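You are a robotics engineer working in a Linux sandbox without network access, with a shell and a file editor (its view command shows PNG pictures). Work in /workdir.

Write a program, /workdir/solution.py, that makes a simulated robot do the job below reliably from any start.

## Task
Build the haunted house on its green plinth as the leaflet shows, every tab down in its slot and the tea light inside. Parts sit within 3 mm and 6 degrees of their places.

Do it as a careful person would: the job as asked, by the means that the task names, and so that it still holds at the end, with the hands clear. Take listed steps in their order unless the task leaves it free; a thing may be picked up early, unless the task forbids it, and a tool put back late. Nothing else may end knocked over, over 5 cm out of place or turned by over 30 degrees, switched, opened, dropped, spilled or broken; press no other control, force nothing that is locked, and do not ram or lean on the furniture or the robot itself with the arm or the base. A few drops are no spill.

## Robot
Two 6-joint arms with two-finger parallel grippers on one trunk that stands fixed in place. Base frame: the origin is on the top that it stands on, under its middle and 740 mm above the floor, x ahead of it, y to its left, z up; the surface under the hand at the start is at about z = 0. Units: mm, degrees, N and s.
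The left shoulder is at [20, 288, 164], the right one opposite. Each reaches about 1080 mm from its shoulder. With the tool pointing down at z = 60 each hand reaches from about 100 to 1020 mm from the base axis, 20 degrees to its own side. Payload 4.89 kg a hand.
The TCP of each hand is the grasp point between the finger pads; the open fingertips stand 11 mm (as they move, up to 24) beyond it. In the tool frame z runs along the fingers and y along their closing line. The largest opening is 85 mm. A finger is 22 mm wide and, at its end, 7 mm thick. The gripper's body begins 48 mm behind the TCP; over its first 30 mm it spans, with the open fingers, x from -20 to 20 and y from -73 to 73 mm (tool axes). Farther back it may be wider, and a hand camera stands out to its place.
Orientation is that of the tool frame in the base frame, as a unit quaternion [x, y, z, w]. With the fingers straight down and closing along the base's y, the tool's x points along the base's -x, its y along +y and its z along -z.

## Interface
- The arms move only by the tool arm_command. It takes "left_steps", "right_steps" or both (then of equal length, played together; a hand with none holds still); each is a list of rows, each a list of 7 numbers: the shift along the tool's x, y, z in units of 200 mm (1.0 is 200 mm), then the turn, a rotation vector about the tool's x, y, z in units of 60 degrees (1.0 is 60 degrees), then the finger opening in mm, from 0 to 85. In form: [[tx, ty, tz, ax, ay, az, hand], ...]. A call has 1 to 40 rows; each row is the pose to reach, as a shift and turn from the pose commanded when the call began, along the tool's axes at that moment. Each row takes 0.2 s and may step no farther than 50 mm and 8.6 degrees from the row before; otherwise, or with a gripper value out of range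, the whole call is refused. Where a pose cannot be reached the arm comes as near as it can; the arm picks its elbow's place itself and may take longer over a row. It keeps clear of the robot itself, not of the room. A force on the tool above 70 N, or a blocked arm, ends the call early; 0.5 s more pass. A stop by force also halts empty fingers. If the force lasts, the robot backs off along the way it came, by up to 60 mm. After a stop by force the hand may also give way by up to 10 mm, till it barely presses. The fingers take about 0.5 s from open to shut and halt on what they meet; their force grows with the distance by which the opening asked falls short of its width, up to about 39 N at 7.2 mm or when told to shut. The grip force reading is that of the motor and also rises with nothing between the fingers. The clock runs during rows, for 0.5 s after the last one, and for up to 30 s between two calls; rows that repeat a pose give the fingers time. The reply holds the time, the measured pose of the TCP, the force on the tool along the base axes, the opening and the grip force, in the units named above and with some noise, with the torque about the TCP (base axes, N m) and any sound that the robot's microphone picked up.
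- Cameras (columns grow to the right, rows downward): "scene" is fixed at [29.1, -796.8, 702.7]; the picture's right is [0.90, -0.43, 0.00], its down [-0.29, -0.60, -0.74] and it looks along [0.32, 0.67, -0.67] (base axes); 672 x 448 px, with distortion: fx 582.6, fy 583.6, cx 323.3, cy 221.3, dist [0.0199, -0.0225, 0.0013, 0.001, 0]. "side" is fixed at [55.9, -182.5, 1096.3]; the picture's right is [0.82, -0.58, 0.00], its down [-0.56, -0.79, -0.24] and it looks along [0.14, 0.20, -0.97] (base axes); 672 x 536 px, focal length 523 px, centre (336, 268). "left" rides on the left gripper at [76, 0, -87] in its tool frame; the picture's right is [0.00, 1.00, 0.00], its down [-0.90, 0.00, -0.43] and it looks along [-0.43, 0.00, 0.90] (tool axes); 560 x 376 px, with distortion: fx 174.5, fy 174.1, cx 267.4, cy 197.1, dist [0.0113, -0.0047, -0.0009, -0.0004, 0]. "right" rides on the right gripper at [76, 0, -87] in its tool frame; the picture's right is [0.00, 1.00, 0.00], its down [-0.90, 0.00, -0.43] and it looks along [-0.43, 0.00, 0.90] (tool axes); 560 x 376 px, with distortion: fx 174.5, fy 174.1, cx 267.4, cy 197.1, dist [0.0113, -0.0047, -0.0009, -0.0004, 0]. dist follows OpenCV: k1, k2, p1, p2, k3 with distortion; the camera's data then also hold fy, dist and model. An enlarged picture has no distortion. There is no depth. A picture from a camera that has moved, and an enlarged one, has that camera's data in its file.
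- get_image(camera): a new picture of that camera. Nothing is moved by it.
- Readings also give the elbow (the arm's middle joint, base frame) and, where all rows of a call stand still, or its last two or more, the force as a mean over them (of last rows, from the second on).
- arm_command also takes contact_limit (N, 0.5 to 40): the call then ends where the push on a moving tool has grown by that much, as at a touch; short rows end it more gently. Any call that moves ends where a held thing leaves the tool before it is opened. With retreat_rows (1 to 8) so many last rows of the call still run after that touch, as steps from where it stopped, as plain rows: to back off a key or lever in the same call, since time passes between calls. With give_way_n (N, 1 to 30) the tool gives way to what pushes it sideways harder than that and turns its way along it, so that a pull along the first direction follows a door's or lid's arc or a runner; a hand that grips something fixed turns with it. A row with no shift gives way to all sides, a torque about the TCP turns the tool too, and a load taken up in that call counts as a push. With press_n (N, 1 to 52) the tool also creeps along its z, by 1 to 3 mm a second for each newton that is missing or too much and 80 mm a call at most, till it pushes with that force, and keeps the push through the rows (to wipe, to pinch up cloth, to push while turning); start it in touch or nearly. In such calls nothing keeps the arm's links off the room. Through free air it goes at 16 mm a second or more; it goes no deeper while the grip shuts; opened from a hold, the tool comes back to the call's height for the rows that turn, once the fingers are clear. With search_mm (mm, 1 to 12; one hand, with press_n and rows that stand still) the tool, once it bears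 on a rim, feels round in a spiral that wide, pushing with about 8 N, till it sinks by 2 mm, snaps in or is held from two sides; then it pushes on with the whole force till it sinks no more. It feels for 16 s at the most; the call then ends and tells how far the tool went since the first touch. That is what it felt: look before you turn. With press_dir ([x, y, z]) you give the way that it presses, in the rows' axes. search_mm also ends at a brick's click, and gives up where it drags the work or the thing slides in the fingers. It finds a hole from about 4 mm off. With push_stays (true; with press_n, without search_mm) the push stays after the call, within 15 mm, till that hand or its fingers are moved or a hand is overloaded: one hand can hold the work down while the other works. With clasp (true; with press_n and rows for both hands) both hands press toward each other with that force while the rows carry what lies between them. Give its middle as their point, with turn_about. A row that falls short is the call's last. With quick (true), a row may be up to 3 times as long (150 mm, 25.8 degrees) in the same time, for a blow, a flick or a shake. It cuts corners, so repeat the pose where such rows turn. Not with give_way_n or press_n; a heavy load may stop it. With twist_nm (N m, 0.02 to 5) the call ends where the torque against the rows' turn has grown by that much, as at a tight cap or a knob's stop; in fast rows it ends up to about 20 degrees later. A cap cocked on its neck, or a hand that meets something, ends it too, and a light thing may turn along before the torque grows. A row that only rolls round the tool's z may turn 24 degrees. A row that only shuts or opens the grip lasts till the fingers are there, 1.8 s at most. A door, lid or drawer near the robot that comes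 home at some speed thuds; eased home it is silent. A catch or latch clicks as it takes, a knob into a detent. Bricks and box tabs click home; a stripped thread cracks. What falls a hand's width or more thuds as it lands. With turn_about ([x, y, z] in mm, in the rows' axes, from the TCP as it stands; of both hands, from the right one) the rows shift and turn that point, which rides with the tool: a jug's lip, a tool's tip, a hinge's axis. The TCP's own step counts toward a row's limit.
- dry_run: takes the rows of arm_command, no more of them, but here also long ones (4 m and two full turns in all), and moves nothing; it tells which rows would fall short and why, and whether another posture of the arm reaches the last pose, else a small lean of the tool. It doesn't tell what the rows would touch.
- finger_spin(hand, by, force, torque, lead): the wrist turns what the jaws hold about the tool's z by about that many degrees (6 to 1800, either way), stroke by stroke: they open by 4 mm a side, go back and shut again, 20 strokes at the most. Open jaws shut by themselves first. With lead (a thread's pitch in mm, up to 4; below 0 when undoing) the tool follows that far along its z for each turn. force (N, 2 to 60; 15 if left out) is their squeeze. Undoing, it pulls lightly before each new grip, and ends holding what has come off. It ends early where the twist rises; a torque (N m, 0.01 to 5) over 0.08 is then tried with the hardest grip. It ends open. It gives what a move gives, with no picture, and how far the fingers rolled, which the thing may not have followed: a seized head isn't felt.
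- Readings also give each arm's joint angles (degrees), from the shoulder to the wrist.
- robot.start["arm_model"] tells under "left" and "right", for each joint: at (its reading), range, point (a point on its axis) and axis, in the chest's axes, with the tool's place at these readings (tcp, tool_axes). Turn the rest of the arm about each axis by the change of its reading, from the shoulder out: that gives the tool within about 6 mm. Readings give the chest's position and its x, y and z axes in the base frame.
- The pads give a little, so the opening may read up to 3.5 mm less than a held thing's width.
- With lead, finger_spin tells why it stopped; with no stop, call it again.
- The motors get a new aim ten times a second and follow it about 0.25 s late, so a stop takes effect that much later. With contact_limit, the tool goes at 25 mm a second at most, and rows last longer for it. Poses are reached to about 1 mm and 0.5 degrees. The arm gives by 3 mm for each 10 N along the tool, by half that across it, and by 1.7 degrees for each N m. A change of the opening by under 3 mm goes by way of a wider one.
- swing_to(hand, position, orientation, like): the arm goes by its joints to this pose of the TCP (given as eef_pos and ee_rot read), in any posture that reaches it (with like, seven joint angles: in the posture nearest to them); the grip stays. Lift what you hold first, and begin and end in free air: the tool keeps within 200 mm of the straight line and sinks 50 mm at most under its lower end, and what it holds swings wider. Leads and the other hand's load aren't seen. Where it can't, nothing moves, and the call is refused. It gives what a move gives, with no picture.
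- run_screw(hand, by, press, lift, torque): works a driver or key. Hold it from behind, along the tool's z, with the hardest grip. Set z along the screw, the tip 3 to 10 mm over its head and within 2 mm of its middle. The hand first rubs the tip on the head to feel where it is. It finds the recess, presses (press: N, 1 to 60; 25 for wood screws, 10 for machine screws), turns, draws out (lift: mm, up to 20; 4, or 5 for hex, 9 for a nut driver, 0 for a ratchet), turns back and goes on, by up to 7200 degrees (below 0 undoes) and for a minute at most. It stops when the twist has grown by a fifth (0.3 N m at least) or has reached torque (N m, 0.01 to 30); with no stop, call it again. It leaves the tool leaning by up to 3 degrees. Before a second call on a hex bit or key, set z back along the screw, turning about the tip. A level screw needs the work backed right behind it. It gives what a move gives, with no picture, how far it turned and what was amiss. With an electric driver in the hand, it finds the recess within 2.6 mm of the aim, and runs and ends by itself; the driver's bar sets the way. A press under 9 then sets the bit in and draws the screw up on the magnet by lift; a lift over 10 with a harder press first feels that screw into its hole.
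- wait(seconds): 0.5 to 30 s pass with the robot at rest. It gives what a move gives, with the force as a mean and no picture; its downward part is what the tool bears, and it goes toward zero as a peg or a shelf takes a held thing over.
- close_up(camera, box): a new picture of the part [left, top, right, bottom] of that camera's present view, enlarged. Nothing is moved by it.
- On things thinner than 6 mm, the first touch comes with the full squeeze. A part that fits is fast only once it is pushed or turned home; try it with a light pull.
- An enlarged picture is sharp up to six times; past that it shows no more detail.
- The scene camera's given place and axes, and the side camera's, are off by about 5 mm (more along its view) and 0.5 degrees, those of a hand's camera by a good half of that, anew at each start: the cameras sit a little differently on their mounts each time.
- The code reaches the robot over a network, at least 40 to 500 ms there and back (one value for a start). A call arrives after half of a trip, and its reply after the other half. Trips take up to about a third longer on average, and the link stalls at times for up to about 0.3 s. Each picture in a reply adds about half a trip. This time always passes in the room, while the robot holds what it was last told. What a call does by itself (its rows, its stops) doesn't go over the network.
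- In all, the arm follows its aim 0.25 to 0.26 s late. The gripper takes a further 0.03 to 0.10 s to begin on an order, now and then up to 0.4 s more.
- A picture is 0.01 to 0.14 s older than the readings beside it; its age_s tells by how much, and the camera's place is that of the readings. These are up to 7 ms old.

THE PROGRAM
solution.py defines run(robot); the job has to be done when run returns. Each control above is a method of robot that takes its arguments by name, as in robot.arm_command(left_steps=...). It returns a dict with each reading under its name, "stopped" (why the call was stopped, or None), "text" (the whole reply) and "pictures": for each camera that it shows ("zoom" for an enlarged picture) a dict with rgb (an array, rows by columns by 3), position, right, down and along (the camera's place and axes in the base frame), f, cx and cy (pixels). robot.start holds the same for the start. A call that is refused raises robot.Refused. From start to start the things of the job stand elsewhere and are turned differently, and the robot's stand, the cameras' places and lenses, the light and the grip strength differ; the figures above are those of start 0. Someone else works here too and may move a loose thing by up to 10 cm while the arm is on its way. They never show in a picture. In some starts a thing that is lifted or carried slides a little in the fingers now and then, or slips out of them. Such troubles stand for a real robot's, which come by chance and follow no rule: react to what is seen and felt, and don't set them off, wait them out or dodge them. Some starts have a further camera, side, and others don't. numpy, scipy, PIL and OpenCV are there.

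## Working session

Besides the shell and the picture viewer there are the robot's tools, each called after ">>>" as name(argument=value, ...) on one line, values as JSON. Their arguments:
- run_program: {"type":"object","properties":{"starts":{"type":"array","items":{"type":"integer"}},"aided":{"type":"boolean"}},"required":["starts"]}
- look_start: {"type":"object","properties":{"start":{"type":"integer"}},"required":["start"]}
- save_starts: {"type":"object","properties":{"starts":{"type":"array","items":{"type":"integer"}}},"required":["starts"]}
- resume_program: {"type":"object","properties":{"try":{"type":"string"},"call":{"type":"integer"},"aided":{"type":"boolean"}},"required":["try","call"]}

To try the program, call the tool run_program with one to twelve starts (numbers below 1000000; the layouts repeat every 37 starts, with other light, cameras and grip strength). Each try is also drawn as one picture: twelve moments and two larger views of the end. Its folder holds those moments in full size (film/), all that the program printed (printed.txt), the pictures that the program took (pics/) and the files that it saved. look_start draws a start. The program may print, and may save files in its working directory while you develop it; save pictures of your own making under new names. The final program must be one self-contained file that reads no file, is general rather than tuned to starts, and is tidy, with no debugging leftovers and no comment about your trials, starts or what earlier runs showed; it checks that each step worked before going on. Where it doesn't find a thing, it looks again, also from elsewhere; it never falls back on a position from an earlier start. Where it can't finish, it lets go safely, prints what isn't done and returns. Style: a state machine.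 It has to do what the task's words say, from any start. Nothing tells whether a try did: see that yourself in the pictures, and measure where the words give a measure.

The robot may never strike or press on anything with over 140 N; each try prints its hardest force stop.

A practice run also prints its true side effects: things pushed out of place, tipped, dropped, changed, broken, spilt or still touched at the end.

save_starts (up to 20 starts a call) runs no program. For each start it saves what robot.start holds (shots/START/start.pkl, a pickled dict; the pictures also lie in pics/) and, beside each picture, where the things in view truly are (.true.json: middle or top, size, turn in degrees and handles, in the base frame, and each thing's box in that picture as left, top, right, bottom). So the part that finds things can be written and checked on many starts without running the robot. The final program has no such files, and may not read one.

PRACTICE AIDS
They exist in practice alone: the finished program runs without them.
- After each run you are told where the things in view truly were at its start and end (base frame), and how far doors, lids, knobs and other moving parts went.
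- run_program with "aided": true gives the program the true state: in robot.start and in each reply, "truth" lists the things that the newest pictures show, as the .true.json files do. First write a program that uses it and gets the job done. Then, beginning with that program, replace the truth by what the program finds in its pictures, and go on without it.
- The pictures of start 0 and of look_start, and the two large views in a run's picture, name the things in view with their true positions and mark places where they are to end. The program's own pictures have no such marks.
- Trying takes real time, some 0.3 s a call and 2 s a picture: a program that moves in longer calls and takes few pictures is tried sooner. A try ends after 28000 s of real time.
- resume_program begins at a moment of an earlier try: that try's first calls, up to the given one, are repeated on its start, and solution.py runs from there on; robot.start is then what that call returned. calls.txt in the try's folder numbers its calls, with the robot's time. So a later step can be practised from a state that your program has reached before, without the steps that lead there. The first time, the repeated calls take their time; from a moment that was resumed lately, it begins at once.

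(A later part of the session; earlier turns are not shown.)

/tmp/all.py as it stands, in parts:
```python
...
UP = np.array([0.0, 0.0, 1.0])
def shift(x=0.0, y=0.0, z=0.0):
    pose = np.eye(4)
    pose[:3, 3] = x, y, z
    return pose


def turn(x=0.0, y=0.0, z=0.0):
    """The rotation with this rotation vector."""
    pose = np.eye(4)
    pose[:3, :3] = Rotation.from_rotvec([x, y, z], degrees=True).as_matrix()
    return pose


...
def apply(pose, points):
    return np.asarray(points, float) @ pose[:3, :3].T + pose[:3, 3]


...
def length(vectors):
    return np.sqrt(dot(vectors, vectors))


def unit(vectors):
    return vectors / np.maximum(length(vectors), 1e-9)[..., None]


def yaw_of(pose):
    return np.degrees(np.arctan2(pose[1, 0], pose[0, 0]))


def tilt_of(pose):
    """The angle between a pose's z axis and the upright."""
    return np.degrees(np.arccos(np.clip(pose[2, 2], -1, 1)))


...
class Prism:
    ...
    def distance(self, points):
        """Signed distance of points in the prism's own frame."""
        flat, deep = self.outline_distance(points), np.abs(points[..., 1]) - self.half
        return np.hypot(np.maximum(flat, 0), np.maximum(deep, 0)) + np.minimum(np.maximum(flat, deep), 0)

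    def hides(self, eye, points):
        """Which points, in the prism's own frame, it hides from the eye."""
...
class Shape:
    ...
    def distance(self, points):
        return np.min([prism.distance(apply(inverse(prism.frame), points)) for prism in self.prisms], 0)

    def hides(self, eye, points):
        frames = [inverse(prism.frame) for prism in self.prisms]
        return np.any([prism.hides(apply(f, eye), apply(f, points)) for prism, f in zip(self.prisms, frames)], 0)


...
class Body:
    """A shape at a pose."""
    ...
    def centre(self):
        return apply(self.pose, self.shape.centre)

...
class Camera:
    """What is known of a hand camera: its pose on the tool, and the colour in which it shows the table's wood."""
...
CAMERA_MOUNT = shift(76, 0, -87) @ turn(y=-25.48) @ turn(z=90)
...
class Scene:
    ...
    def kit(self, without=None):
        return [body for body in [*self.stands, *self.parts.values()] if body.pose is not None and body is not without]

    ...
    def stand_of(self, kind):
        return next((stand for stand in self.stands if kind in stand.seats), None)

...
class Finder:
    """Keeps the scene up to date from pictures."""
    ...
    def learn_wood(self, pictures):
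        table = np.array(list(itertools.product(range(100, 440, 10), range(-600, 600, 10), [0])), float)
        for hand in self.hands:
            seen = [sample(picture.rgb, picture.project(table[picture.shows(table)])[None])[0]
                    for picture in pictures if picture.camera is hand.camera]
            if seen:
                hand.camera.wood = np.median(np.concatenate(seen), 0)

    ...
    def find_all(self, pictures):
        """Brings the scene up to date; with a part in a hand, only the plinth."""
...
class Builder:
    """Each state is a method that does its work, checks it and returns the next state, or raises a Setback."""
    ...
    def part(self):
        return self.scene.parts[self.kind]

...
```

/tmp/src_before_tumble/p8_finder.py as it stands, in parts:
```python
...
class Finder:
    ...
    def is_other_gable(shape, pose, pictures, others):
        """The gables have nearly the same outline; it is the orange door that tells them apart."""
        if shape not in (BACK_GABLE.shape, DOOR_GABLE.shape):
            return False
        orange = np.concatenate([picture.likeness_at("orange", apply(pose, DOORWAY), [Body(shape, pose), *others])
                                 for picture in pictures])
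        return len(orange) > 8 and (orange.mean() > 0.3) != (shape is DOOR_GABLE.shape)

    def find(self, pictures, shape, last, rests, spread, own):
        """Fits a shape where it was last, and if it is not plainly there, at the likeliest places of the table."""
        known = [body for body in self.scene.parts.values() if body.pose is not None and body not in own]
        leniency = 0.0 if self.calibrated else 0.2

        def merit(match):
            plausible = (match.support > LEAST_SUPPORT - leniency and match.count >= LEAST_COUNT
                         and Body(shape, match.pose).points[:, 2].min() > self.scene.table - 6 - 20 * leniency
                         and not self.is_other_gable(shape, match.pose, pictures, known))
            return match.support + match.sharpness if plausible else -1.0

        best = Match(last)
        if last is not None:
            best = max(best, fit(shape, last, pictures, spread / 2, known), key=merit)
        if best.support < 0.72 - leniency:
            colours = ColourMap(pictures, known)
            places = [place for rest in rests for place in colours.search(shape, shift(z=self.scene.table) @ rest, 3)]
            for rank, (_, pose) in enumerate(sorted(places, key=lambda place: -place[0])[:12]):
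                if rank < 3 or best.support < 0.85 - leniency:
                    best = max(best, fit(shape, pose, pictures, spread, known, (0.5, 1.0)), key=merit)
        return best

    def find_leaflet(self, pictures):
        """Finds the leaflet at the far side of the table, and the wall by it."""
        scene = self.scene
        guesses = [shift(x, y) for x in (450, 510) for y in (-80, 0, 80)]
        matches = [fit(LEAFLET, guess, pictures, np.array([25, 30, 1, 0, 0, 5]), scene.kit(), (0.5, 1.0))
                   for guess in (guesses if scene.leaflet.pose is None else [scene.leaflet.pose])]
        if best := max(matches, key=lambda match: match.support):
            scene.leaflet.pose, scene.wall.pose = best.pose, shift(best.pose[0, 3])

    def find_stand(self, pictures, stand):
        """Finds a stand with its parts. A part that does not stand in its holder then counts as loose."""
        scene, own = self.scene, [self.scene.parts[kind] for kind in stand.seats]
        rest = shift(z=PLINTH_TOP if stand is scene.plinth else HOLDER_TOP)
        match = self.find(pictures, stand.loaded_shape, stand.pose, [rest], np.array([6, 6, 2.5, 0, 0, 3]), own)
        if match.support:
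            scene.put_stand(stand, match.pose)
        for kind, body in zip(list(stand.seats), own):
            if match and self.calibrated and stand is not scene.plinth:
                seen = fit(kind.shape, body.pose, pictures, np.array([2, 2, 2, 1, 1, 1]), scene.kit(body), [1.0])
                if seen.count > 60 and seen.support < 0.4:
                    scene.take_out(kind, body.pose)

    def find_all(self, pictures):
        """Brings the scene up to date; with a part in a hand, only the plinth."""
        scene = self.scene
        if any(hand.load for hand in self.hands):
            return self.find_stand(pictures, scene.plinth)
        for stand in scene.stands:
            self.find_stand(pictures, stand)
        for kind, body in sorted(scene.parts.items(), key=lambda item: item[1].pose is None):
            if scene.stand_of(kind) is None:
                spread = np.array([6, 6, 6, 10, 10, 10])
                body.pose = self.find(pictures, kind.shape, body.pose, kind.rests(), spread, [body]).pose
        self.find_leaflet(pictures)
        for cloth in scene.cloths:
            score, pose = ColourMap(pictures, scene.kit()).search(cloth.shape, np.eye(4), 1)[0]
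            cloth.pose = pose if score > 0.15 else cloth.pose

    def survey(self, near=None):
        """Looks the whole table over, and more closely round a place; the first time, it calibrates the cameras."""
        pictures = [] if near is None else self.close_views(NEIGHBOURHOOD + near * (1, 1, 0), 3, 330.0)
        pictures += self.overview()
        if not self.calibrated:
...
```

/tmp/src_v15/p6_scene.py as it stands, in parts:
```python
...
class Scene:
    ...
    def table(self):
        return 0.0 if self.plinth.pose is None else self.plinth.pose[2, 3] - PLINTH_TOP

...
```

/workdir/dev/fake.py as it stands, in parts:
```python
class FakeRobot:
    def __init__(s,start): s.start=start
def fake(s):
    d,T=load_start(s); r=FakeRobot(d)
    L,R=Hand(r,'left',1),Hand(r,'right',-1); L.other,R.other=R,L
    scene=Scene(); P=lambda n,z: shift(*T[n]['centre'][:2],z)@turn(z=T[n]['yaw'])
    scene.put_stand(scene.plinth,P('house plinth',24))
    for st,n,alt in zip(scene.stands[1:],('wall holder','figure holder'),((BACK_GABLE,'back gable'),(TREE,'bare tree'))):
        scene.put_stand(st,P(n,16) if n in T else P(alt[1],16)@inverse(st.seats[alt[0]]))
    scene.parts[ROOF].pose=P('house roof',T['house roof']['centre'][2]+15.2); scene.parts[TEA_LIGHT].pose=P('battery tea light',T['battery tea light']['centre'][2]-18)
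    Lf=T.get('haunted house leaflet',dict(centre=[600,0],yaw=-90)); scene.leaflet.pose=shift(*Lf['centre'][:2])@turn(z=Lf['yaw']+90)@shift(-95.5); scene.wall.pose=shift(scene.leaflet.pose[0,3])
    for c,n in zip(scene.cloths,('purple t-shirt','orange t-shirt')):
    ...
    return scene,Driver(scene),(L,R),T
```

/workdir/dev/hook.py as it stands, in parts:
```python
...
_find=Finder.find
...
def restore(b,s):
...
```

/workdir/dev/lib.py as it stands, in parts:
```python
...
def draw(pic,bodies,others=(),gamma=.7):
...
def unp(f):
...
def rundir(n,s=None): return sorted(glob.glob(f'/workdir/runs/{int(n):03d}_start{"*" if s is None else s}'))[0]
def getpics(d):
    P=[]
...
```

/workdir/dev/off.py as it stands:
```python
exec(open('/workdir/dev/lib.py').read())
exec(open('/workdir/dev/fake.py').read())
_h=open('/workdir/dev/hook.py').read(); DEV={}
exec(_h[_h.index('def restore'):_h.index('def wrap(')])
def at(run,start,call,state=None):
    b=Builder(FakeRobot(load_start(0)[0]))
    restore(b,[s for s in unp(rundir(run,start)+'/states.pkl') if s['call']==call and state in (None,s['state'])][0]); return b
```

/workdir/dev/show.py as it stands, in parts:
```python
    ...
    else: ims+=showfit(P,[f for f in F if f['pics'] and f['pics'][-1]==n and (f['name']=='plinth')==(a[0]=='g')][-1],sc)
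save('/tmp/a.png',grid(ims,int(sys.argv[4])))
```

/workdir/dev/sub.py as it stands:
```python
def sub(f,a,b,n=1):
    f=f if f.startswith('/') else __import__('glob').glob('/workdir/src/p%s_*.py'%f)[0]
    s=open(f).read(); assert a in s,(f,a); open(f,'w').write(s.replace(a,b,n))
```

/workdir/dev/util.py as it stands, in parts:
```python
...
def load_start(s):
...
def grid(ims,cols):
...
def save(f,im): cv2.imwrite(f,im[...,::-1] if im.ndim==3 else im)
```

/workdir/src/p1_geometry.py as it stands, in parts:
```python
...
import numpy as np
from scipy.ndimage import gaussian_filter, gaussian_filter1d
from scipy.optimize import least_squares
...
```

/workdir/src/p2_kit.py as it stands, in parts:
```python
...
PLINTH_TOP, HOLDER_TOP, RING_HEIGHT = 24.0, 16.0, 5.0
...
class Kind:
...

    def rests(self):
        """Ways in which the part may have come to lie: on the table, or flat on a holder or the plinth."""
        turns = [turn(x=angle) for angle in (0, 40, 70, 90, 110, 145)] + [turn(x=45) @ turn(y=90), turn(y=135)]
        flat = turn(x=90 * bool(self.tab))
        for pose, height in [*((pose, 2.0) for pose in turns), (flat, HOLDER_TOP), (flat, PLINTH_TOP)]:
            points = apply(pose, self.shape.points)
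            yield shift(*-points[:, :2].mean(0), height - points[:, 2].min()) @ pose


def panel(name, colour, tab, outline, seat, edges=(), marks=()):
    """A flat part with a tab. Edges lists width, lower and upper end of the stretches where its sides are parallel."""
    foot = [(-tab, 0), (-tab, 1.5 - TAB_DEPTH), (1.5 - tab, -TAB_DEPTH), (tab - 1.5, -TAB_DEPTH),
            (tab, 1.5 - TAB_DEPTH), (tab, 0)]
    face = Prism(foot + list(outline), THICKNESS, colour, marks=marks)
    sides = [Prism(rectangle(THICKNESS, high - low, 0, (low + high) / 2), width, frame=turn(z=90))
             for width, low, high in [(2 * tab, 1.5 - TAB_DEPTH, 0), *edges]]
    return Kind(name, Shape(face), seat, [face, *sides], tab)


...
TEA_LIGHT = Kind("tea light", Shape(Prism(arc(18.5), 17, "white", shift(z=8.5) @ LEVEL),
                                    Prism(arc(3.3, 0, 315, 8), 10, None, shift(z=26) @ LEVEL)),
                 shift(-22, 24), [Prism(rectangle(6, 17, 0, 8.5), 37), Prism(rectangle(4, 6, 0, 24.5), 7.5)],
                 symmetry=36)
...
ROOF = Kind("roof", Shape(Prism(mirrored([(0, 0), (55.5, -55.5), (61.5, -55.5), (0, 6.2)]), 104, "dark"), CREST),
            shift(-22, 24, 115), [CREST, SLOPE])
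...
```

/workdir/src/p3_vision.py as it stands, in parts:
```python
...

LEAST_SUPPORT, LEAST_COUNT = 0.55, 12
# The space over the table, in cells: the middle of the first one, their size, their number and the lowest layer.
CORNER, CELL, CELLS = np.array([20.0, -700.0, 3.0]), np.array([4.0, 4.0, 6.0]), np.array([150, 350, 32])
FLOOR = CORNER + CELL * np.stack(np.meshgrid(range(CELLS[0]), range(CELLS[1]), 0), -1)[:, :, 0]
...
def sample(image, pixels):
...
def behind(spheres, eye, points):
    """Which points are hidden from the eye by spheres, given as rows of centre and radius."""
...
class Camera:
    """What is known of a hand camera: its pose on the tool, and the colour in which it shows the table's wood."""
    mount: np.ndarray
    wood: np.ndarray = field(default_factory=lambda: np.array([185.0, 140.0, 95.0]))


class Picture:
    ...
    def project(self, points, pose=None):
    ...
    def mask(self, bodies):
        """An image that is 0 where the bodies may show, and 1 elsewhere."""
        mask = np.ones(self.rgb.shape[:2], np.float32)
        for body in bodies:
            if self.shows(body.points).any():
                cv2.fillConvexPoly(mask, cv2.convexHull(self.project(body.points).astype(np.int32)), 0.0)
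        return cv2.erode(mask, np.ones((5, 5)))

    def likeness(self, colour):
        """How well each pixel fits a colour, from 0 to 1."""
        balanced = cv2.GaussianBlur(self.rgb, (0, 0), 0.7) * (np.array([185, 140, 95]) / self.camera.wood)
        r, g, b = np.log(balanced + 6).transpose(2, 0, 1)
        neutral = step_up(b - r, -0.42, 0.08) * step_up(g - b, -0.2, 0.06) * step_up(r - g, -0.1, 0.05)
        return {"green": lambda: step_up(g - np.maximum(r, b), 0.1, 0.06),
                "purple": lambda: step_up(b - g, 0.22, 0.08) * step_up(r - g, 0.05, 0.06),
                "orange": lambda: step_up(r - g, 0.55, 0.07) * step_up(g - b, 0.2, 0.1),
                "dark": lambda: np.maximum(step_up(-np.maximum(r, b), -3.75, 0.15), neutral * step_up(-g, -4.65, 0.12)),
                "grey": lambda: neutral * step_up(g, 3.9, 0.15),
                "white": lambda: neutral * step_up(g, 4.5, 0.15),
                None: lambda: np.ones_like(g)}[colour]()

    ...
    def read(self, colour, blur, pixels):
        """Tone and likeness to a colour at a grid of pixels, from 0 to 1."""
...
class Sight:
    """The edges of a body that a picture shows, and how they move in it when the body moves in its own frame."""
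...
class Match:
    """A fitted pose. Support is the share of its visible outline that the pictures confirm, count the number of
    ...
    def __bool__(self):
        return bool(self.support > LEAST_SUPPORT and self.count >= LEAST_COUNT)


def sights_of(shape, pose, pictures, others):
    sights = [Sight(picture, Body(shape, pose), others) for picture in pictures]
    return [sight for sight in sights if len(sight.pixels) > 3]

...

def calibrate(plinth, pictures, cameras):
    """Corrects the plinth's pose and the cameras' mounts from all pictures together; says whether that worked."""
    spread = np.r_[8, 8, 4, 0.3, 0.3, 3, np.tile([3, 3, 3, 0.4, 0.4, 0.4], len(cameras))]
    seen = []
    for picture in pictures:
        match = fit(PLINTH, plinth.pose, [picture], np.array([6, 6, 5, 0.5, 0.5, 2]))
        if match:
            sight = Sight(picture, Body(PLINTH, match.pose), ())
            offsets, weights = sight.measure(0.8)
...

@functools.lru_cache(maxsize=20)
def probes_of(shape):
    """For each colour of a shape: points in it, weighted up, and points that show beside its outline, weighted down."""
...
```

```bash
cd /workdir && python3 - <<'E'
exec(open('dev/sub.py').read())
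s=open('src/p3_vision.py').read()
i=s.index('@functools.lru_cache(maxsize=20)')
s=s[:i]+'''def probes_of(shape, random):
    """For each coloured prism: points in it, weighted up, and points that show beside its outline, weighted down."""
    coloured = [prism for prism in shape.prisms if prism.colour]
    for prism in coloured:
        inside, around = (apply(prism.frame, random.uniform(prism.low - margin, prism.high + margin, (2000, 3)))
                          for margin in (0, 14))
        around = around[(shape.distance(around) > 4) & (shape.distance(around) < 14)][:400]
        hidden = np.mean([shape.hides(eye, around) for eye in 500 * unit(random.normal(size=(30, 3)))], 0)
        count = 90 // len(coloured) + 20
        inside, around = inside[shape.distance(inside) < 0][:count], around[hidden <= np.quantile(hidden, 0.4)][:count]
        weights = np.r_[np.full(len(inside), 1 / len(inside)), np.full(len(around), -1 / len(around))]
        yield prism.colour, np.concatenate([inside, around]), weights / len(coloured)


def ranked(scores, places):
    """The indices from the best score to the worst, where a score counts less for each better one near it."""
    order = np.argsort(-scores)
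    squares = places[order, :2] // 120 @ (1, 100)
    ranks = np.zeros(len(order))
    for square in np.unique(squares):
        ranks[squares == square] = np.arange((squares == square).sum())
    return order[np.argsort(0.04 * np.log(ranks + 1) - scores[order])]


class ColourMap:
    """How much of each colour a set of pictures shows in the space over the table, apart from known bodies."""

    def __init__(self, pictures, known):
        self.pictures, self._volumes = pictures, {}
        self.masks = [picture.mask(known) for picture in pictures]

    def volume(self, colour):
        if colour not in self._volumes:
            sums = np.zeros((*CELLS[::-1], 2), np.float32)
            for picture, mask in zip(self.pictures, self.masks):
                layer = np.dstack([mask * cv2.GaussianBlur(picture.likeness(colour), (0, 0), 1.5), mask])
                for level, total in enumerate(sums):
                    total += sample(layer, picture.project(FLOOR + UP * CELL[2] * level))
            self._volumes[colour] = np.pad((sums[..., 0] / (sums[..., 1] + 0.7)).T, 1)
        return self._volumes[colour]

    def patches(self, colour, size, count, random):
        """Random places, drawn from where a colour stands out from its surroundings of this size."""
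        volume = self.volume(colour)
        chances = np.maximum(volume - uniform_filter(volume, (size / CELL).astype(int)), 0).ravel() ** 3 + 1e-12
        cells = random.choice(len(chances), count, p=chances / chances.sum(dtype=float))
        return CORNER + CELL * (np.transpose(np.unravel_index(cells, volume.shape)) - 1)

    def scores(self, probes, turns, places):
        """How well the colours fit a shape's probes at many poses, given as rotations and places."""
        scores, axes = np.zeros(len(places)), turns.as_matrix().transpose(0, 2, 1) / CELL
        for colour, points, weights in probes:
            cells = np.clip((points @ axes + (places - CORNER)[:, None] / CELL + 1.5).astype(np.int32), 0, CELLS + 1)
            scores += self.volume(colour)[cells[..., 0], cells[..., 1], cells[..., 2]] @ weights
        return scores

    def search(self, shape, count, height=None):
        """The likeliest poses of a shape, with their scores: upright at a height if one is given, else in any pose.

        Many guesses start at patches of its colours and each climbs by random steps, while the worst are given up."""
        random, found = np.random.default_rng(0), []
        probes = list(probes_of(shape, random))
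        if not probes:
            return found
        may_shift, may_turn, each = (1, 1, height is None), (height is None, height is None, 1), 12000 // len(probes)
        patches = np.concatenate([self.patches(colour, 2 * shape.radius, each, random) for colour, _, _ in probes])
        inner = np.concatenate([random.choice(points[weights > 0], each) for _, points, weights in probes])
        turns = Rotation.from_quat(random.normal(size=(len(patches), 4)) * (*may_turn, 1))
        places = (patches - turns.apply(inner)) * may_shift + UP * (height or 0)
        scores = self.scores(probes, turns, places)
        for step, kept in zip(np.geomspace(20, 2, 40), np.geomspace(6000, 300, 40).astype(int)):
            best = ranked(scores, places + turns.apply(shape.centre))[:kept]
            turns, places, scores = turns[best], places[best], scores[best]
            moves = random.normal(size=(2, kept, 3)) * random.uniform(0.2, 1, (kept, 1)) * step
            new_turns = Rotation.from_rotvec(moves[0] * may_turn / shape.radius) * turns
            new_places = places + moves[1] * may_shift / 2 + turns.apply(shape.centre) - new_turns.apply(shape.centre)
            new_scores = self.scores(probes, new_turns, new_places)
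            better = (new_scores > scores)[:, None]
            turns = Rotation.from_quat(np.where(better, new_turns.as_quat(), turns.as_quat()))
            places, scores = np.where(better, new_places, places), np.maximum(new_scores, scores)
        for k in ranked(scores, places + turns.apply(shape.centre)):
            pose = shift(*places[k]) @ turn(*turns[k].as_rotvec(degrees=True))
            if len(found) < count and all(Body(shape, other).distance(apply(pose, shape.points[::5])).max() > 9
                                          for _, other in found):
                found.append((scores[k], pose))
        return found
'''
open('src/p3_vision.py','w').write(s)
sub('1','import gaussian_filter, gaussian_filter1d','import gaussian_filter1d, uniform_filter')
sub('3','''        """An image that is 0 where the bodies may show, and 1 elsewhere."""
        mask = np.ones(self.rgb.shape[:2], np.float32)
''','''        """An image that is 0 along its border and where the robot or the bodies may show, and 1 elsewhere."""
        pixels = np.stack(np.meshgrid(*(np.arange(2, end, 4) for end in self.size)), -1)
        rays = np.insert((pixels - self.centre) / self.focal, 2, 1, axis=-1).reshape(-1, 3)
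        free = ~behind(self.spheres, self.pose[:3, 3], apply(self.pose, 400 * rays)).reshape(pixels.shape[:2])
        mask = cv2.resize(free.astype(np.float32), self.size)
''')
sub('3','return cv2.erode(mask, np.ones((5, 5)))','return cv2.erode(mask, np.ones((5, 5)), borderValue=0)')
sub('3','''        balanced = cv2.GaussianBlur(self.rgb, (0, 0), 0.7) * (np.array([185, 140, 95]) / self.camera.wood)''','''        balanced = cv2.GaussianBlur(self.rgb, (0, 0), 0.7) * (WOOD / self.camera.wood).astype(np.float32)''')
sub('3','field(default_factory=lambda: np.array([185.0, 140.0, 95.0]))','field(default_factory=WOOD.copy)')
sub('3','LEAST_SUPPORT, LEAST_COUNT = 0.55, 12\n','LEAST_SUPPORT, LEAST_COUNT = 0.55, 12\nWOOD = np.array([185.0, 140.0, 95.0])\n')
s=open('src/p2_kit.py').read(); i=s.index('\n    def rests(self)'); j=s.index('\n\ndef panel(')
open('src/p2_kit.py','w').write(s[:i]+s[j:])
s=open('src/p8_finder.py').read(); i=s.index('    def find(self'); j=s.index('    def find_leaflet')
s=s[:i]+'''    def find(self, pictures, shape, last, own, height=None):
        """Fits a shape where it was last, and if it is not plainly there, at the likeliest places of the table.

        With a height it is a stand, which stays upright; without one it is a loose part."""
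        scene, leniency = self.scene, 0.0 if self.calibrated else 0.2
        known = [body for body in scene.parts.values() if body.pose is not None and body not in own]
        spread = np.array([6, 6, 2.5, 0, 0, 3] if height else [6, 6, 6, 10, 10, 10])
        matches = [] if last is None else [fit(shape, last, pictures, spread / 2, known)]

        def plausible(match):
            return (match.support > LEAST_SUPPORT - leniency and match.count >= LEAST_COUNT
                    and Body(shape, match.pose).points[:, 2].min() > scene.table - 6 - 20 * leniency
                    and not self.is_other_gable(shape, match.pose, pictures, known))

        def reached(support):
            return any(match.support > support - leniency and plausible(match) for match in matches)

        if not reached(0.75):
            cloths = [cloth for cloth in scene.cloths if cloth.pose is not None and not height]
            for rank, (_, pose) in enumerate(ColourMap(pictures, known + cloths).search(shape, 12, height)):
                if rank < 3 or not reached(0.85):
                    matches.append(fit(shape, pose, pictures, spread, known, (0.5, 1.0)))
            for pose in [] if height else turned_in_plane(shape, max(matches, key=lambda match: match.merit).pose):
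                matches.append(fit(shape, pose, pictures, spread, known, (0.5, 1.0)))
        return max(filter(plausible, matches), key=lambda match: match.merit, default=Match(last))

'''+s[j:]
open('src/p8_finder.py','w').write(s)
sub('8','''        rest = shift(z=PLINTH_TOP if stand is scene.plinth else HOLDER_TOP)
        match = self.find(pictures, stand.loaded_shape, stand.pose, [rest], np.array([6, 6, 2.5, 0, 0, 3]), own)
''','''        height = scene.table + (PLINTH_TOP if stand is scene.plinth else HOLDER_TOP)
        match = self.find(pictures, stand.loaded_shape, stand.pose, own, height)
''')
sub('8','''        for kind, body in sorted(scene.parts.items(), key=lambda item: item[1].pose is None):
            if scene.stand_of(kind) is None:
                spread = np.array([6, 6, 6, 10, 10, 10])
                body.pose = self.find(pictures, kind.shape, body.pose, kind.rests(), spread, [body]).pose
        self.find_leaflet(pictures)
        for cloth in scene.cloths:
            score, pose = ColourMap(pictures, scene.kit()).search(cloth.shape, np.eye(4), 1)[0]
            cloth.pose = pose if score > 0.15 else cloth.pose
''','''        for cloth in scene.cloths:
            score, pose = ColourMap(pictures, scene.kit()).search(cloth.shape, 1, scene.table)[0]
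            cloth.pose = pose if score > 0.15 else cloth.pose
        for kind, body in sorted(scene.parts.items(), key=lambda item: item[1].pose is None):
            if scene.stand_of(kind) is None:
                body.pose = self.find(pictures, kind.shape, body.pose, [body]).pose
        self.find_leaflet(pictures)
''')
sub('3','''        return bool(self.support > LEAST_SUPPORT and self.count >= LEAST_COUNT)
''','''        return bool(self.support > LEAST_SUPPORT and self.count >= LEAST_COUNT)

    @property
    def merit(self):
        return self.support + self.sharpness
''')
sub('3','''def calibrate(plinth''','''def turned_in_plane(shape, pose):
    """The poses that a part is easily mistaken for: turned about the middle of its face."""
    face = shape.prisms[0]
    middle = apply(face.frame, (face.low + face.high) / 2)
    return [pose @ shift(*middle) @ turn(y=angle) @ shift(*-middle) for angle in range(45, 360, 45)]


def calibrate(plinth''')
E
cat > /tmp/x1.py <<'E'
exec(open('/workdir/dev/off.py').read())
def cases(run,start):
    d=rundir(run,start); S=unp(d+'/states.pkl'); out=[]
    for s,n in zip(S,S[1:]):
        if s['state']=='recover' and s['kind'] and s['parts'][s['kind']] is None and not any(h['load'] is not None for h in s['hands']) and n['npics']-s['npics']>=8: out.append((s,n))
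    return d,out
ims=[]
_fit=fit; LOG=[]
def fit(*a,**k):
    m=_fit(*a,**k); LOG.append(m); return m
for a in sys.argv[1:]:
    run,start,*which=map(int,a.split(':')); d,C=cases(run,start); P=getpics(d)
    for s,n in ([C[k] for k in which] if which else C):
        b=Builder(FakeRobot(load_start(0)[0])); restore(b,s); pics=P[s['npics']:n['npics']]; kind=b.kind
        known=[x for x in b.scene.parts.values() if x.pose is not None]
        t=time.time(); LOG.clear(); m=b.finder.find(pics,kind.shape,None,[b.part])
        print(a,kind.name,' '.join('%d/%d'%(100*m.support,100*m.sharpness) for m in LOG),'->%.2f'%m.support,'%.0f s'%(time.time()-t),flush=True)
        if m.pose is None: m=max(LOG,key=lambda m:m.merit)
        print('    at',Body(kind.shape,m.pose).centre.round(),'tilt %d'%tilt_of(m.pose))
        p=max(pics[:3],key=lambda p:len(Sight(p,Body(kind.shape,m.pose),known).pixels)); c=p.project(Body(kind.shape,m.pose).centre).astype(int); im=np.pad(draw(p,[Body(kind.shape,m.pose)],known),((120,120),(120,120),(0,0)))
        c=np.clip(c,0,p.size); ims.append(im[c[1]:c[1]+240,c[0]:c[0]+240])
    del P
save('/tmp/a.png',grid(ims,5))
E
export OMP_NUM_THREADS=1; python3 /tmp/x1.py 26:39 26:44 26:48 26:57 21:34 > /tmp/o1 2>&1 & python3 /tmp/w1.py 25:56 25:65 25:72 25:38 25:46 25:52 21:34 21:16 > /tmp/o2 2>&1; wait; cat /tmp/o1 /tmp/o2
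```

```text
26:39 left side wall 72/51 66/42 58/37 47/26 64/38 73/51 47/30 60/37 73/51 49/26 61/38 52/34 52/31 73/51 60/38 67/47 62/40 92/65 67/41 ->0.93 45 s
    at [233. 323.  50.] tilt 89
26:39 door gable 43/24 39/20 36/23 95/67 46/26 50/28 54/28 52/31 50/32 49/26 52/28 ->0.95 35 s
    at [226. -11.  56.] tilt 86
26:44 left side wall 54/37 38/21 54/37 35/25 54/37 54/37 88/69 86/67 55/39 28/15 54/37 25/14 56/40 85/55 ->0.88 40 s
    at [266. 122.  26.] tilt 90
26:48 left side wall 93/74 41/24 59/40 94/73 58/37 22/12 58/40 23/12 58/39 93/72 ->0.94 23 s
    at [356.  61.  27.] tilt 89
26:48 door gable 99/70 99/70 46/25 31/16 37/22 39/17 43/30 43/28 34/17 33/19 ->0.99 24 s
    at [464. 218.   3.] tilt 89
26:57 left side wall 37/21 62/43 99/77 99/76 63/42 31/16 62/43 31/17 62/44 94/65 ->1.00 22 s
    at [406. 251.   3.] tilt 90
26:57 door gable 89/61 45/26 89/61 48/27 53/29 49/32 55/31 50/27 56/29 47/26 ->0.90 23 s
    at [369. 346.  45.] tilt 90
21:34 tea light 42/20 45/20 75/47 75/53 43/24 44/28 40/20 59/37 53/27 42/22 75/53 26/18 48/23 44/22 76/43 75/47 39/19 56/26 62/34 ->0.75 23 s
    at [175. 386.  16.] tilt 0
25:56 ['plinth 1/-0', 'holder ?', 'holder 1/-0', 'e roof 0/180', ' light 645/-30'] [ 0. -0.  2.  0. -0.  0.] 133
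Traceback (most recent call last):
  File "/tmp/w1.py", line 10, in <module>
    print(a,out,None if sc.leaflet.pose is None else untwist(inverse(shift(*L['centre'][:2])@turn(z=L['yaw']+90)@shift(-95.5))@sc.leaflet.pose).round(),round(time.time()-t),flush=True)
                                                                            ~^^^^^^^^^^
TypeError: 'NoneType' object is not subscriptable
```

```bash
cd /workdir && cat > /tmp/w1.py <<'E'
exec(open('/workdir/dev/off.py').read())
V='-v' in sys.argv
_fit=fit; LOG=[]; _search=ColourMap.search; _find=Finder.find
def fit(*a,**k):
    m=_fit(*a,**k); LOG.append(m); return m
def search(self,shape,*a):
    t=time.time(); r=_search(self,shape,*a)
    if V: print('   search %.1fs'%(time.time()-t),' '.join('%.2f@%d,%d,%d'%(s,*Body(shape,p).centre) for s,p in r))
    return r
def find(self,pictures,shape,*a):
    LOG.clear(); t=time.time(); m=_find(self,pictures,shape,*a)
    if V: print('   find %.1fs'%(time.time()-t),' '.join('%d/%d'%(100*m.support,100*m.sharpness) for m in LOG))
    return m
ColourMap.search=search; Finder.find=find
for a in sys.argv[1:]:
    if a=='-v': continue
    run,s=map(int,a.split(':'))
    P=getpics(rundir(run,s))[:6]; b=Builder(FakeRobot(load_start(0)[0]))
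    S=[x for x in unp(rundir(run,s)+'/states.pkl') if x['state']=='next_step'][0]
    for p in P: p.camera=b.hands[p.hand=='right'].camera
    t=time.time(); b.finder.learn_wood(P); b.finder.find_all(P); sc=b.scene; out=[]
    for n,body,ref in (('plinth',sc.plinth,S['stands'][0][0]),('h1',sc.stands[1],S['stands'][1][0]),('h2',sc.stands[2],S['stands'][2][0]),('roof',sc.parts[ROOF],S['parts']['roof']),('tea',sc.parts[TEA_LIGHT],S['parts']['tea light']),('c1',sc.cloths[0],S['cloths'][0]),('c2',sc.cloths[1],S['cloths'][1]),('leaf',sc.leaflet,S['leaflet'])):
        out.append(n+(' NONE' if body.pose is None else ' ?' if ref is None else ' %.0f/%.0f/%.0f'%(length(body.pose[:3,3]-ref[:3,3]),(yaw_of(body.pose)-yaw_of(ref)+180)%360-180,tilt_of(body.pose))))
    print(a,' | '.join(out),round(time.time()-t),'s',flush=True)
E
export OMP_NUM_THREADS=1; python3 /tmp/w1.py -v 25:56
```

```text
   search 2.9s 0.27@204,20,14 0.22@203,0,14 0.20@241,16,14 0.19@240,-3,14 0.21@209,-1,14 0.19@241,-9,14 0.21@214,-2,14 0.19@242,28,14 0.13@226,120,14 0.21@210,0,14 0.19@245,-2,14 0.21@231,-6,14
   find 13.4s 83/50 81/51 28/15
   search 3.5s 0.36@419,-427,65 0.34@222,299,65 0.32@224,370,65 0.31@456,-357,65 0.30@483,-393,65 0.29@472,-520,65 0.32@226,362,65 0.28@481,-520,65 0.30@484,-388,65 0.35@419,-445,65 0.26@483,-355,65 0.31@474,-359,65
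   find 19.2s 33/18 69/37 51/28
   search 5.2s 0.29@476,-112,51 0.28@477,-122,51 0.28@223,-281,51 0.25@484,-90,52 0.27@219,-280,52 0.28@474,-108,51 0.22@447,84,51 0.22@617,-256,51 0.24@489,-121,51 0.21@595,-266,51 0.21@542,283,51 0.27@477,-109,51
   find 27.8s 28/14 31/15 74/45
   search 2.7s 0.67@434,-393,62
   search 2.8s 0.66@412,405,62
   search 2.1s 0.60@599,-48,17 0.57@266,492,21 0.57@434,225,16 0.56@600,16,16 0.56@601,186,17 0.55@604,-56,18 0.55@490,-158,16 0.54@598,188,16 0.54@452,73,16 0.56@432,225,17 0.56@598,-56,15 0.53@275,479,23
   find 16.7s 52/30 48/26 38/19 40/24 34/19 54/31 45/26 39/23 46/23 36/23 53/34 53/26 51/32 58/34 45/27 52/31 47/27 50/29 51/32
   search 3.3s 0.50@125,-183,49 0.48@123,-189,40 0.48@129,-182,59 0.41@115,-175,47 0.45@125,-164,63 0.44@136,-167,64 0.40@114,-213,69 0.44@139,-175,60 0.44@133,-184,49 0.44@125,-163,63 0.40@115,-169,48 0.43@132,-167,60
   find 18.0s 73/53 74/53 73/53 67/46 37/21 36/23 38/23 32/23 34/21 73/53
25:56 plinth 2/-0/0 | h1 3/1/0 | h2 2/-0/0 | roof 4/-0/10 | tea 645/107/157 | c1 12/115/0 | c2 33/65/0 | leaf 1/-0/0 111 s
```

```bash
cd /workdir && python3 - <<'E'
exec(open('dev/sub.py').read())
sub('3','''def probes_of(shape, random):''','''QUANT, PRIOR, NEAR = 0.4, 0.7, 4
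def probes_of(shape, random):''')
sub('3','np.quantile(hidden, 0.4)','np.quantile(hidden, QUANT)')
sub('3','(shape.distance(around) > 4) & (shape.distance(around) < 14)','(shape.distance(around) > NEAR) & (shape.distance(around) < NEAR + 10)')
sub('3','for margin in (0, 14))','for margin in (0, NEAR + 10))')
sub('3','(sums[..., 1] + 0.7)','(sums[..., 1] + PRIOR)')
E
cat > /tmp/x5.py <<'E'
exec(open('/workdir/dev/off.py').read())
seen={}
for d in sorted(glob.glob('/workdir/runs/0[12][0-9]_start*')):
    if int(d.split('/')[-1][:3])>=18: seen[int(d.split('start')[1])]=d
for s,d in list(seen.items())[int(sys.argv[1])::2]:
    try: S=[x for x in unp(d+'/states.pkl') if x['state']=='next_step'][0]; P=getpics(d)[:6]
    except Exception: continue
    if P[0].tag[:6]!='survey': continue
    b=Builder(FakeRobot(load_start(0)[0])); sc=b.scene
    for p in P: p.camera=b.hands[p.hand=='right'].camera
    b.finder.learn_wood(P); restore(b,S)
    for p in P: p.camera=Camera(CAMERA_MOUNT,p.camera.wood)
    out=[]
    for QUANT,PRIOR,NEAR in ((1,.3,6),(.7,.3,5)):
        cm=ColourMap(P,[sc.leaflet]); cm2=ColourMap(P,[sc.leaflet]+[x for k,x in sc.parts.items() if k.tab]); row=[]
        for body,c in [*((st,cm) for st in sc.stands),(sc.parts[TEA_LIGHT],cm2),(sc.parts[ROOF],cm2)]:
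            sh=getattr(body,'loaded_shape',body.shape); r=c.search(sh,12,body.pose[2,3])
            ok=[length((Body(sh,p).centre-Body(sh,body.pose).centre)[:2])<10 and (body in (sc.parts[TEA_LIGHT],) or abs((yaw_of(p)-yaw_of(body.pose)+90)%180-90)<8) for _,p in r]
            far=[v for v,p in r if length((Body(sh,p).centre-Body(sh,body.pose).centre)[:2])>80]
            row.append('%d:%2d/%2d'%(ok.index(True),100*r[ok.index(True)][0],100*max(far,default=0)) if any(ok) else 'X:  /%2d'%(100*r[0][0]))
        out.append(' '.join(row))
    print('%2d'%s,' || '.join(out),flush=True)
E
export OMP_NUM_THREADS=1; python3 /tmp/x5.py 0 > /tmp/o1 2>&1 & python3 /tmp/x5.py 1 > /tmp/o2 2>&1; wait; cat /tmp/o1 /tmp/o2
```

```text
 6 0:48/ 0 0:41/31 0:31/22 0:67/57 0:45/23 || 0:63/ 0 0:40/29 0:27/25 0:65/58 0:49/30
24 0:44/ 0 0:39/29 0:29/24 0:62/54 0:49/24 || 0:57/ 0 0:38/30 0:29/27 0:64/56 0:48/30
10 0:45/ 0 0:43/34 0:29/15 0:67/49 0:47/24 || 0:58/ 0 0:41/33 0:28/18 0:67/49 0:50/30
38 0:44/ 0 1:35/28 0:29/19 0:56/55 0:43/23 || 0:58/ 0 0:37/30 0:30/23 0:58/56 0:44/30
52 0:38/ 0 0:38/28 0:31/19 0:63/44 0:44/24 || 0:49/ 0 0:37/28 0:30/20 0:62/46 0:47/30
65 0:36/ 0 0:42/23 0:37/18 0:49/38 0:49/23 || 0:48/ 0 0:40/28 0:35/19 0:50/40 0:51/30
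39 0:30/20 0:46/33 X:  /18 0:62/47 0:51/23 || 0:41/26 0:44/30 X:  /22 0:64/45 0:52/30
48 0:53/36 0:36/27 0:22/20 0:64/54 0:46/24 || 0:67/45 0:35/32 2:22/23 0:66/55 0:51/33
13 0:34/ 0 0:45/33 0:32/21 0:65/48 0:47/23 || 0:45/ 0 0:44/33 0:31/26 0:68/48 0:48/31
34 0:45/ 0 0:33/22 0:33/18 0:65/46 0:48/23 || 0:59/ 0 0:34/30 0:33/20 0:66/46 0:51/29
16 0:49/32 0:44/25 0:33/16 0:65/54 0:48/23 || 0:63/ 0 0:42/30 0:35/18 0:67/54 0:53/30
 8 0:41/ 0 0:40/31 0:27/15 0:63/49 1:42/24 || 0:55/ 0 0:36/30 0:26/19 0:64/49 0:44/30
46 0:34/17 0:42/25 0:29/18 0:57/40 0:48/26 || 0:44/25 0:43/33 0:29/19 0:59/40 0:52/34
56 0:22/12 0:37/24 X:  /18 0:59/52 0:45/24 || 0:28/15 0:35/29 X:  /20 0:61/53 0:47/30
72 0:50/ 0 0:36/21 0:31/18 0:66/51 0:50/25 || 0:65/ 0 0:34/28 0:29/24 0:69/52 0:50/34
44 0:44/ 0 0:45/34 0:22/17 0:68/51 0:45/23 || 0:57/ 0 0:46/31 0:28/20 0:69/50 0:47/30
57 0:52/ 0 0:34/26 0:30/17 0:67/45 0:44/27 || 0:66/ 0 0:34/28 0:30/19 0:68/ 0 0:47/34
```

```bash
cd /workdir && export OMP_NUM_THREADS=1 && cat > /tmp/x6.py <<'E'
exec(open('/workdir/dev/off.py').read())
QUANT,PRIOR,NEAR=1,.3,6
for run,s in ((26,39),(25,56),(26,48),(26,44)):
    d=rundir(run,s); S=[x for x in unp(d+'/states.pkl') if x['state']=='next_step'][0]; P=getpics(d)[:6]
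    b=Builder(FakeRobot(load_start(0)[0])); sc=b.scene
    for p in P: p.camera=b.hands[p.hand=='right'].camera
    b.finder.learn_wood(P); restore(b,S)
    for p in P: p.camera=Camera(CAMERA_MOUNT,p.camera.wood)
    cm=ColourMap(P,[sc.leaflet]); st=sc.stands[2]; pr=list(probes_of(st.loaded_shape,np.random.default_rng(0)))
    R=Rotation.from_matrix(st.pose[None,:3,:3])
    print(s,'true score',cm.scores(pr,R,st.pose[None,:3,3]),[(c,cm.scores([(c,p,w*4)],R,st.pose[None,:3,3])) for c,p,w in pr],st.pose[:3,3],[(round(v,2),p[:2,3].round(),round(yaw_of(p))) for v,p in cm.search(st.loaded_shape,3,st.pose[2,3])])
E
python3 /tmp/x6.py
```

```text
39 true score [0.32] [('dark', array([0.16])), ('white', array([0.34])), ('orange', array([0.46])), ('grey', array([0.32]))] [ 268.03 -277.62   15.42] [(np.float64(0.19), array([ 615., -315.]), 110), (np.float64(0.18), array([580., -83.]), -91), (np.float64(0.18), array([ 190., -349.]), 88)]
56 true score [0.29] [('dark', array([0.24])), ('white', array([0.24])), ('orange', array([0.49])), ('grey', array([0.19]))] [ 223.   -280.33   15.43] [(np.float64(0.19), array([609., 270.]), 175), (np.float64(0.18), array([595., 276.]), 177), (np.float64(0.16), array([  69., -143.]), -32)]
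48 true score [0.22] [('dark', array([0.07])), ('white', array([0.26])), ('orange', array([0.31])), ('grey', array([0.23]))] [ 272.7  -330.17   15.4 ] [(np.float64(0.23), array([ 276., -326.]), -91), (np.float64(0.21), array([ 262., -114.]), 116), (np.float64(0.22), array([ 271., -328.]), -89)]
44 true score [0.29] [('dark', array([0.12])), ('white', array([0.29])), ('orange', array([0.37])), ('grey', array([0.37]))] [ 276.85 -279.07   14.86] [(np.float64(0.22), array([ 286., -276.]), -95), (np.float64(0.22), array([ 268., -285.]), -85), (np.float64(0.17), array([ 362., -184.]), 174)]
```

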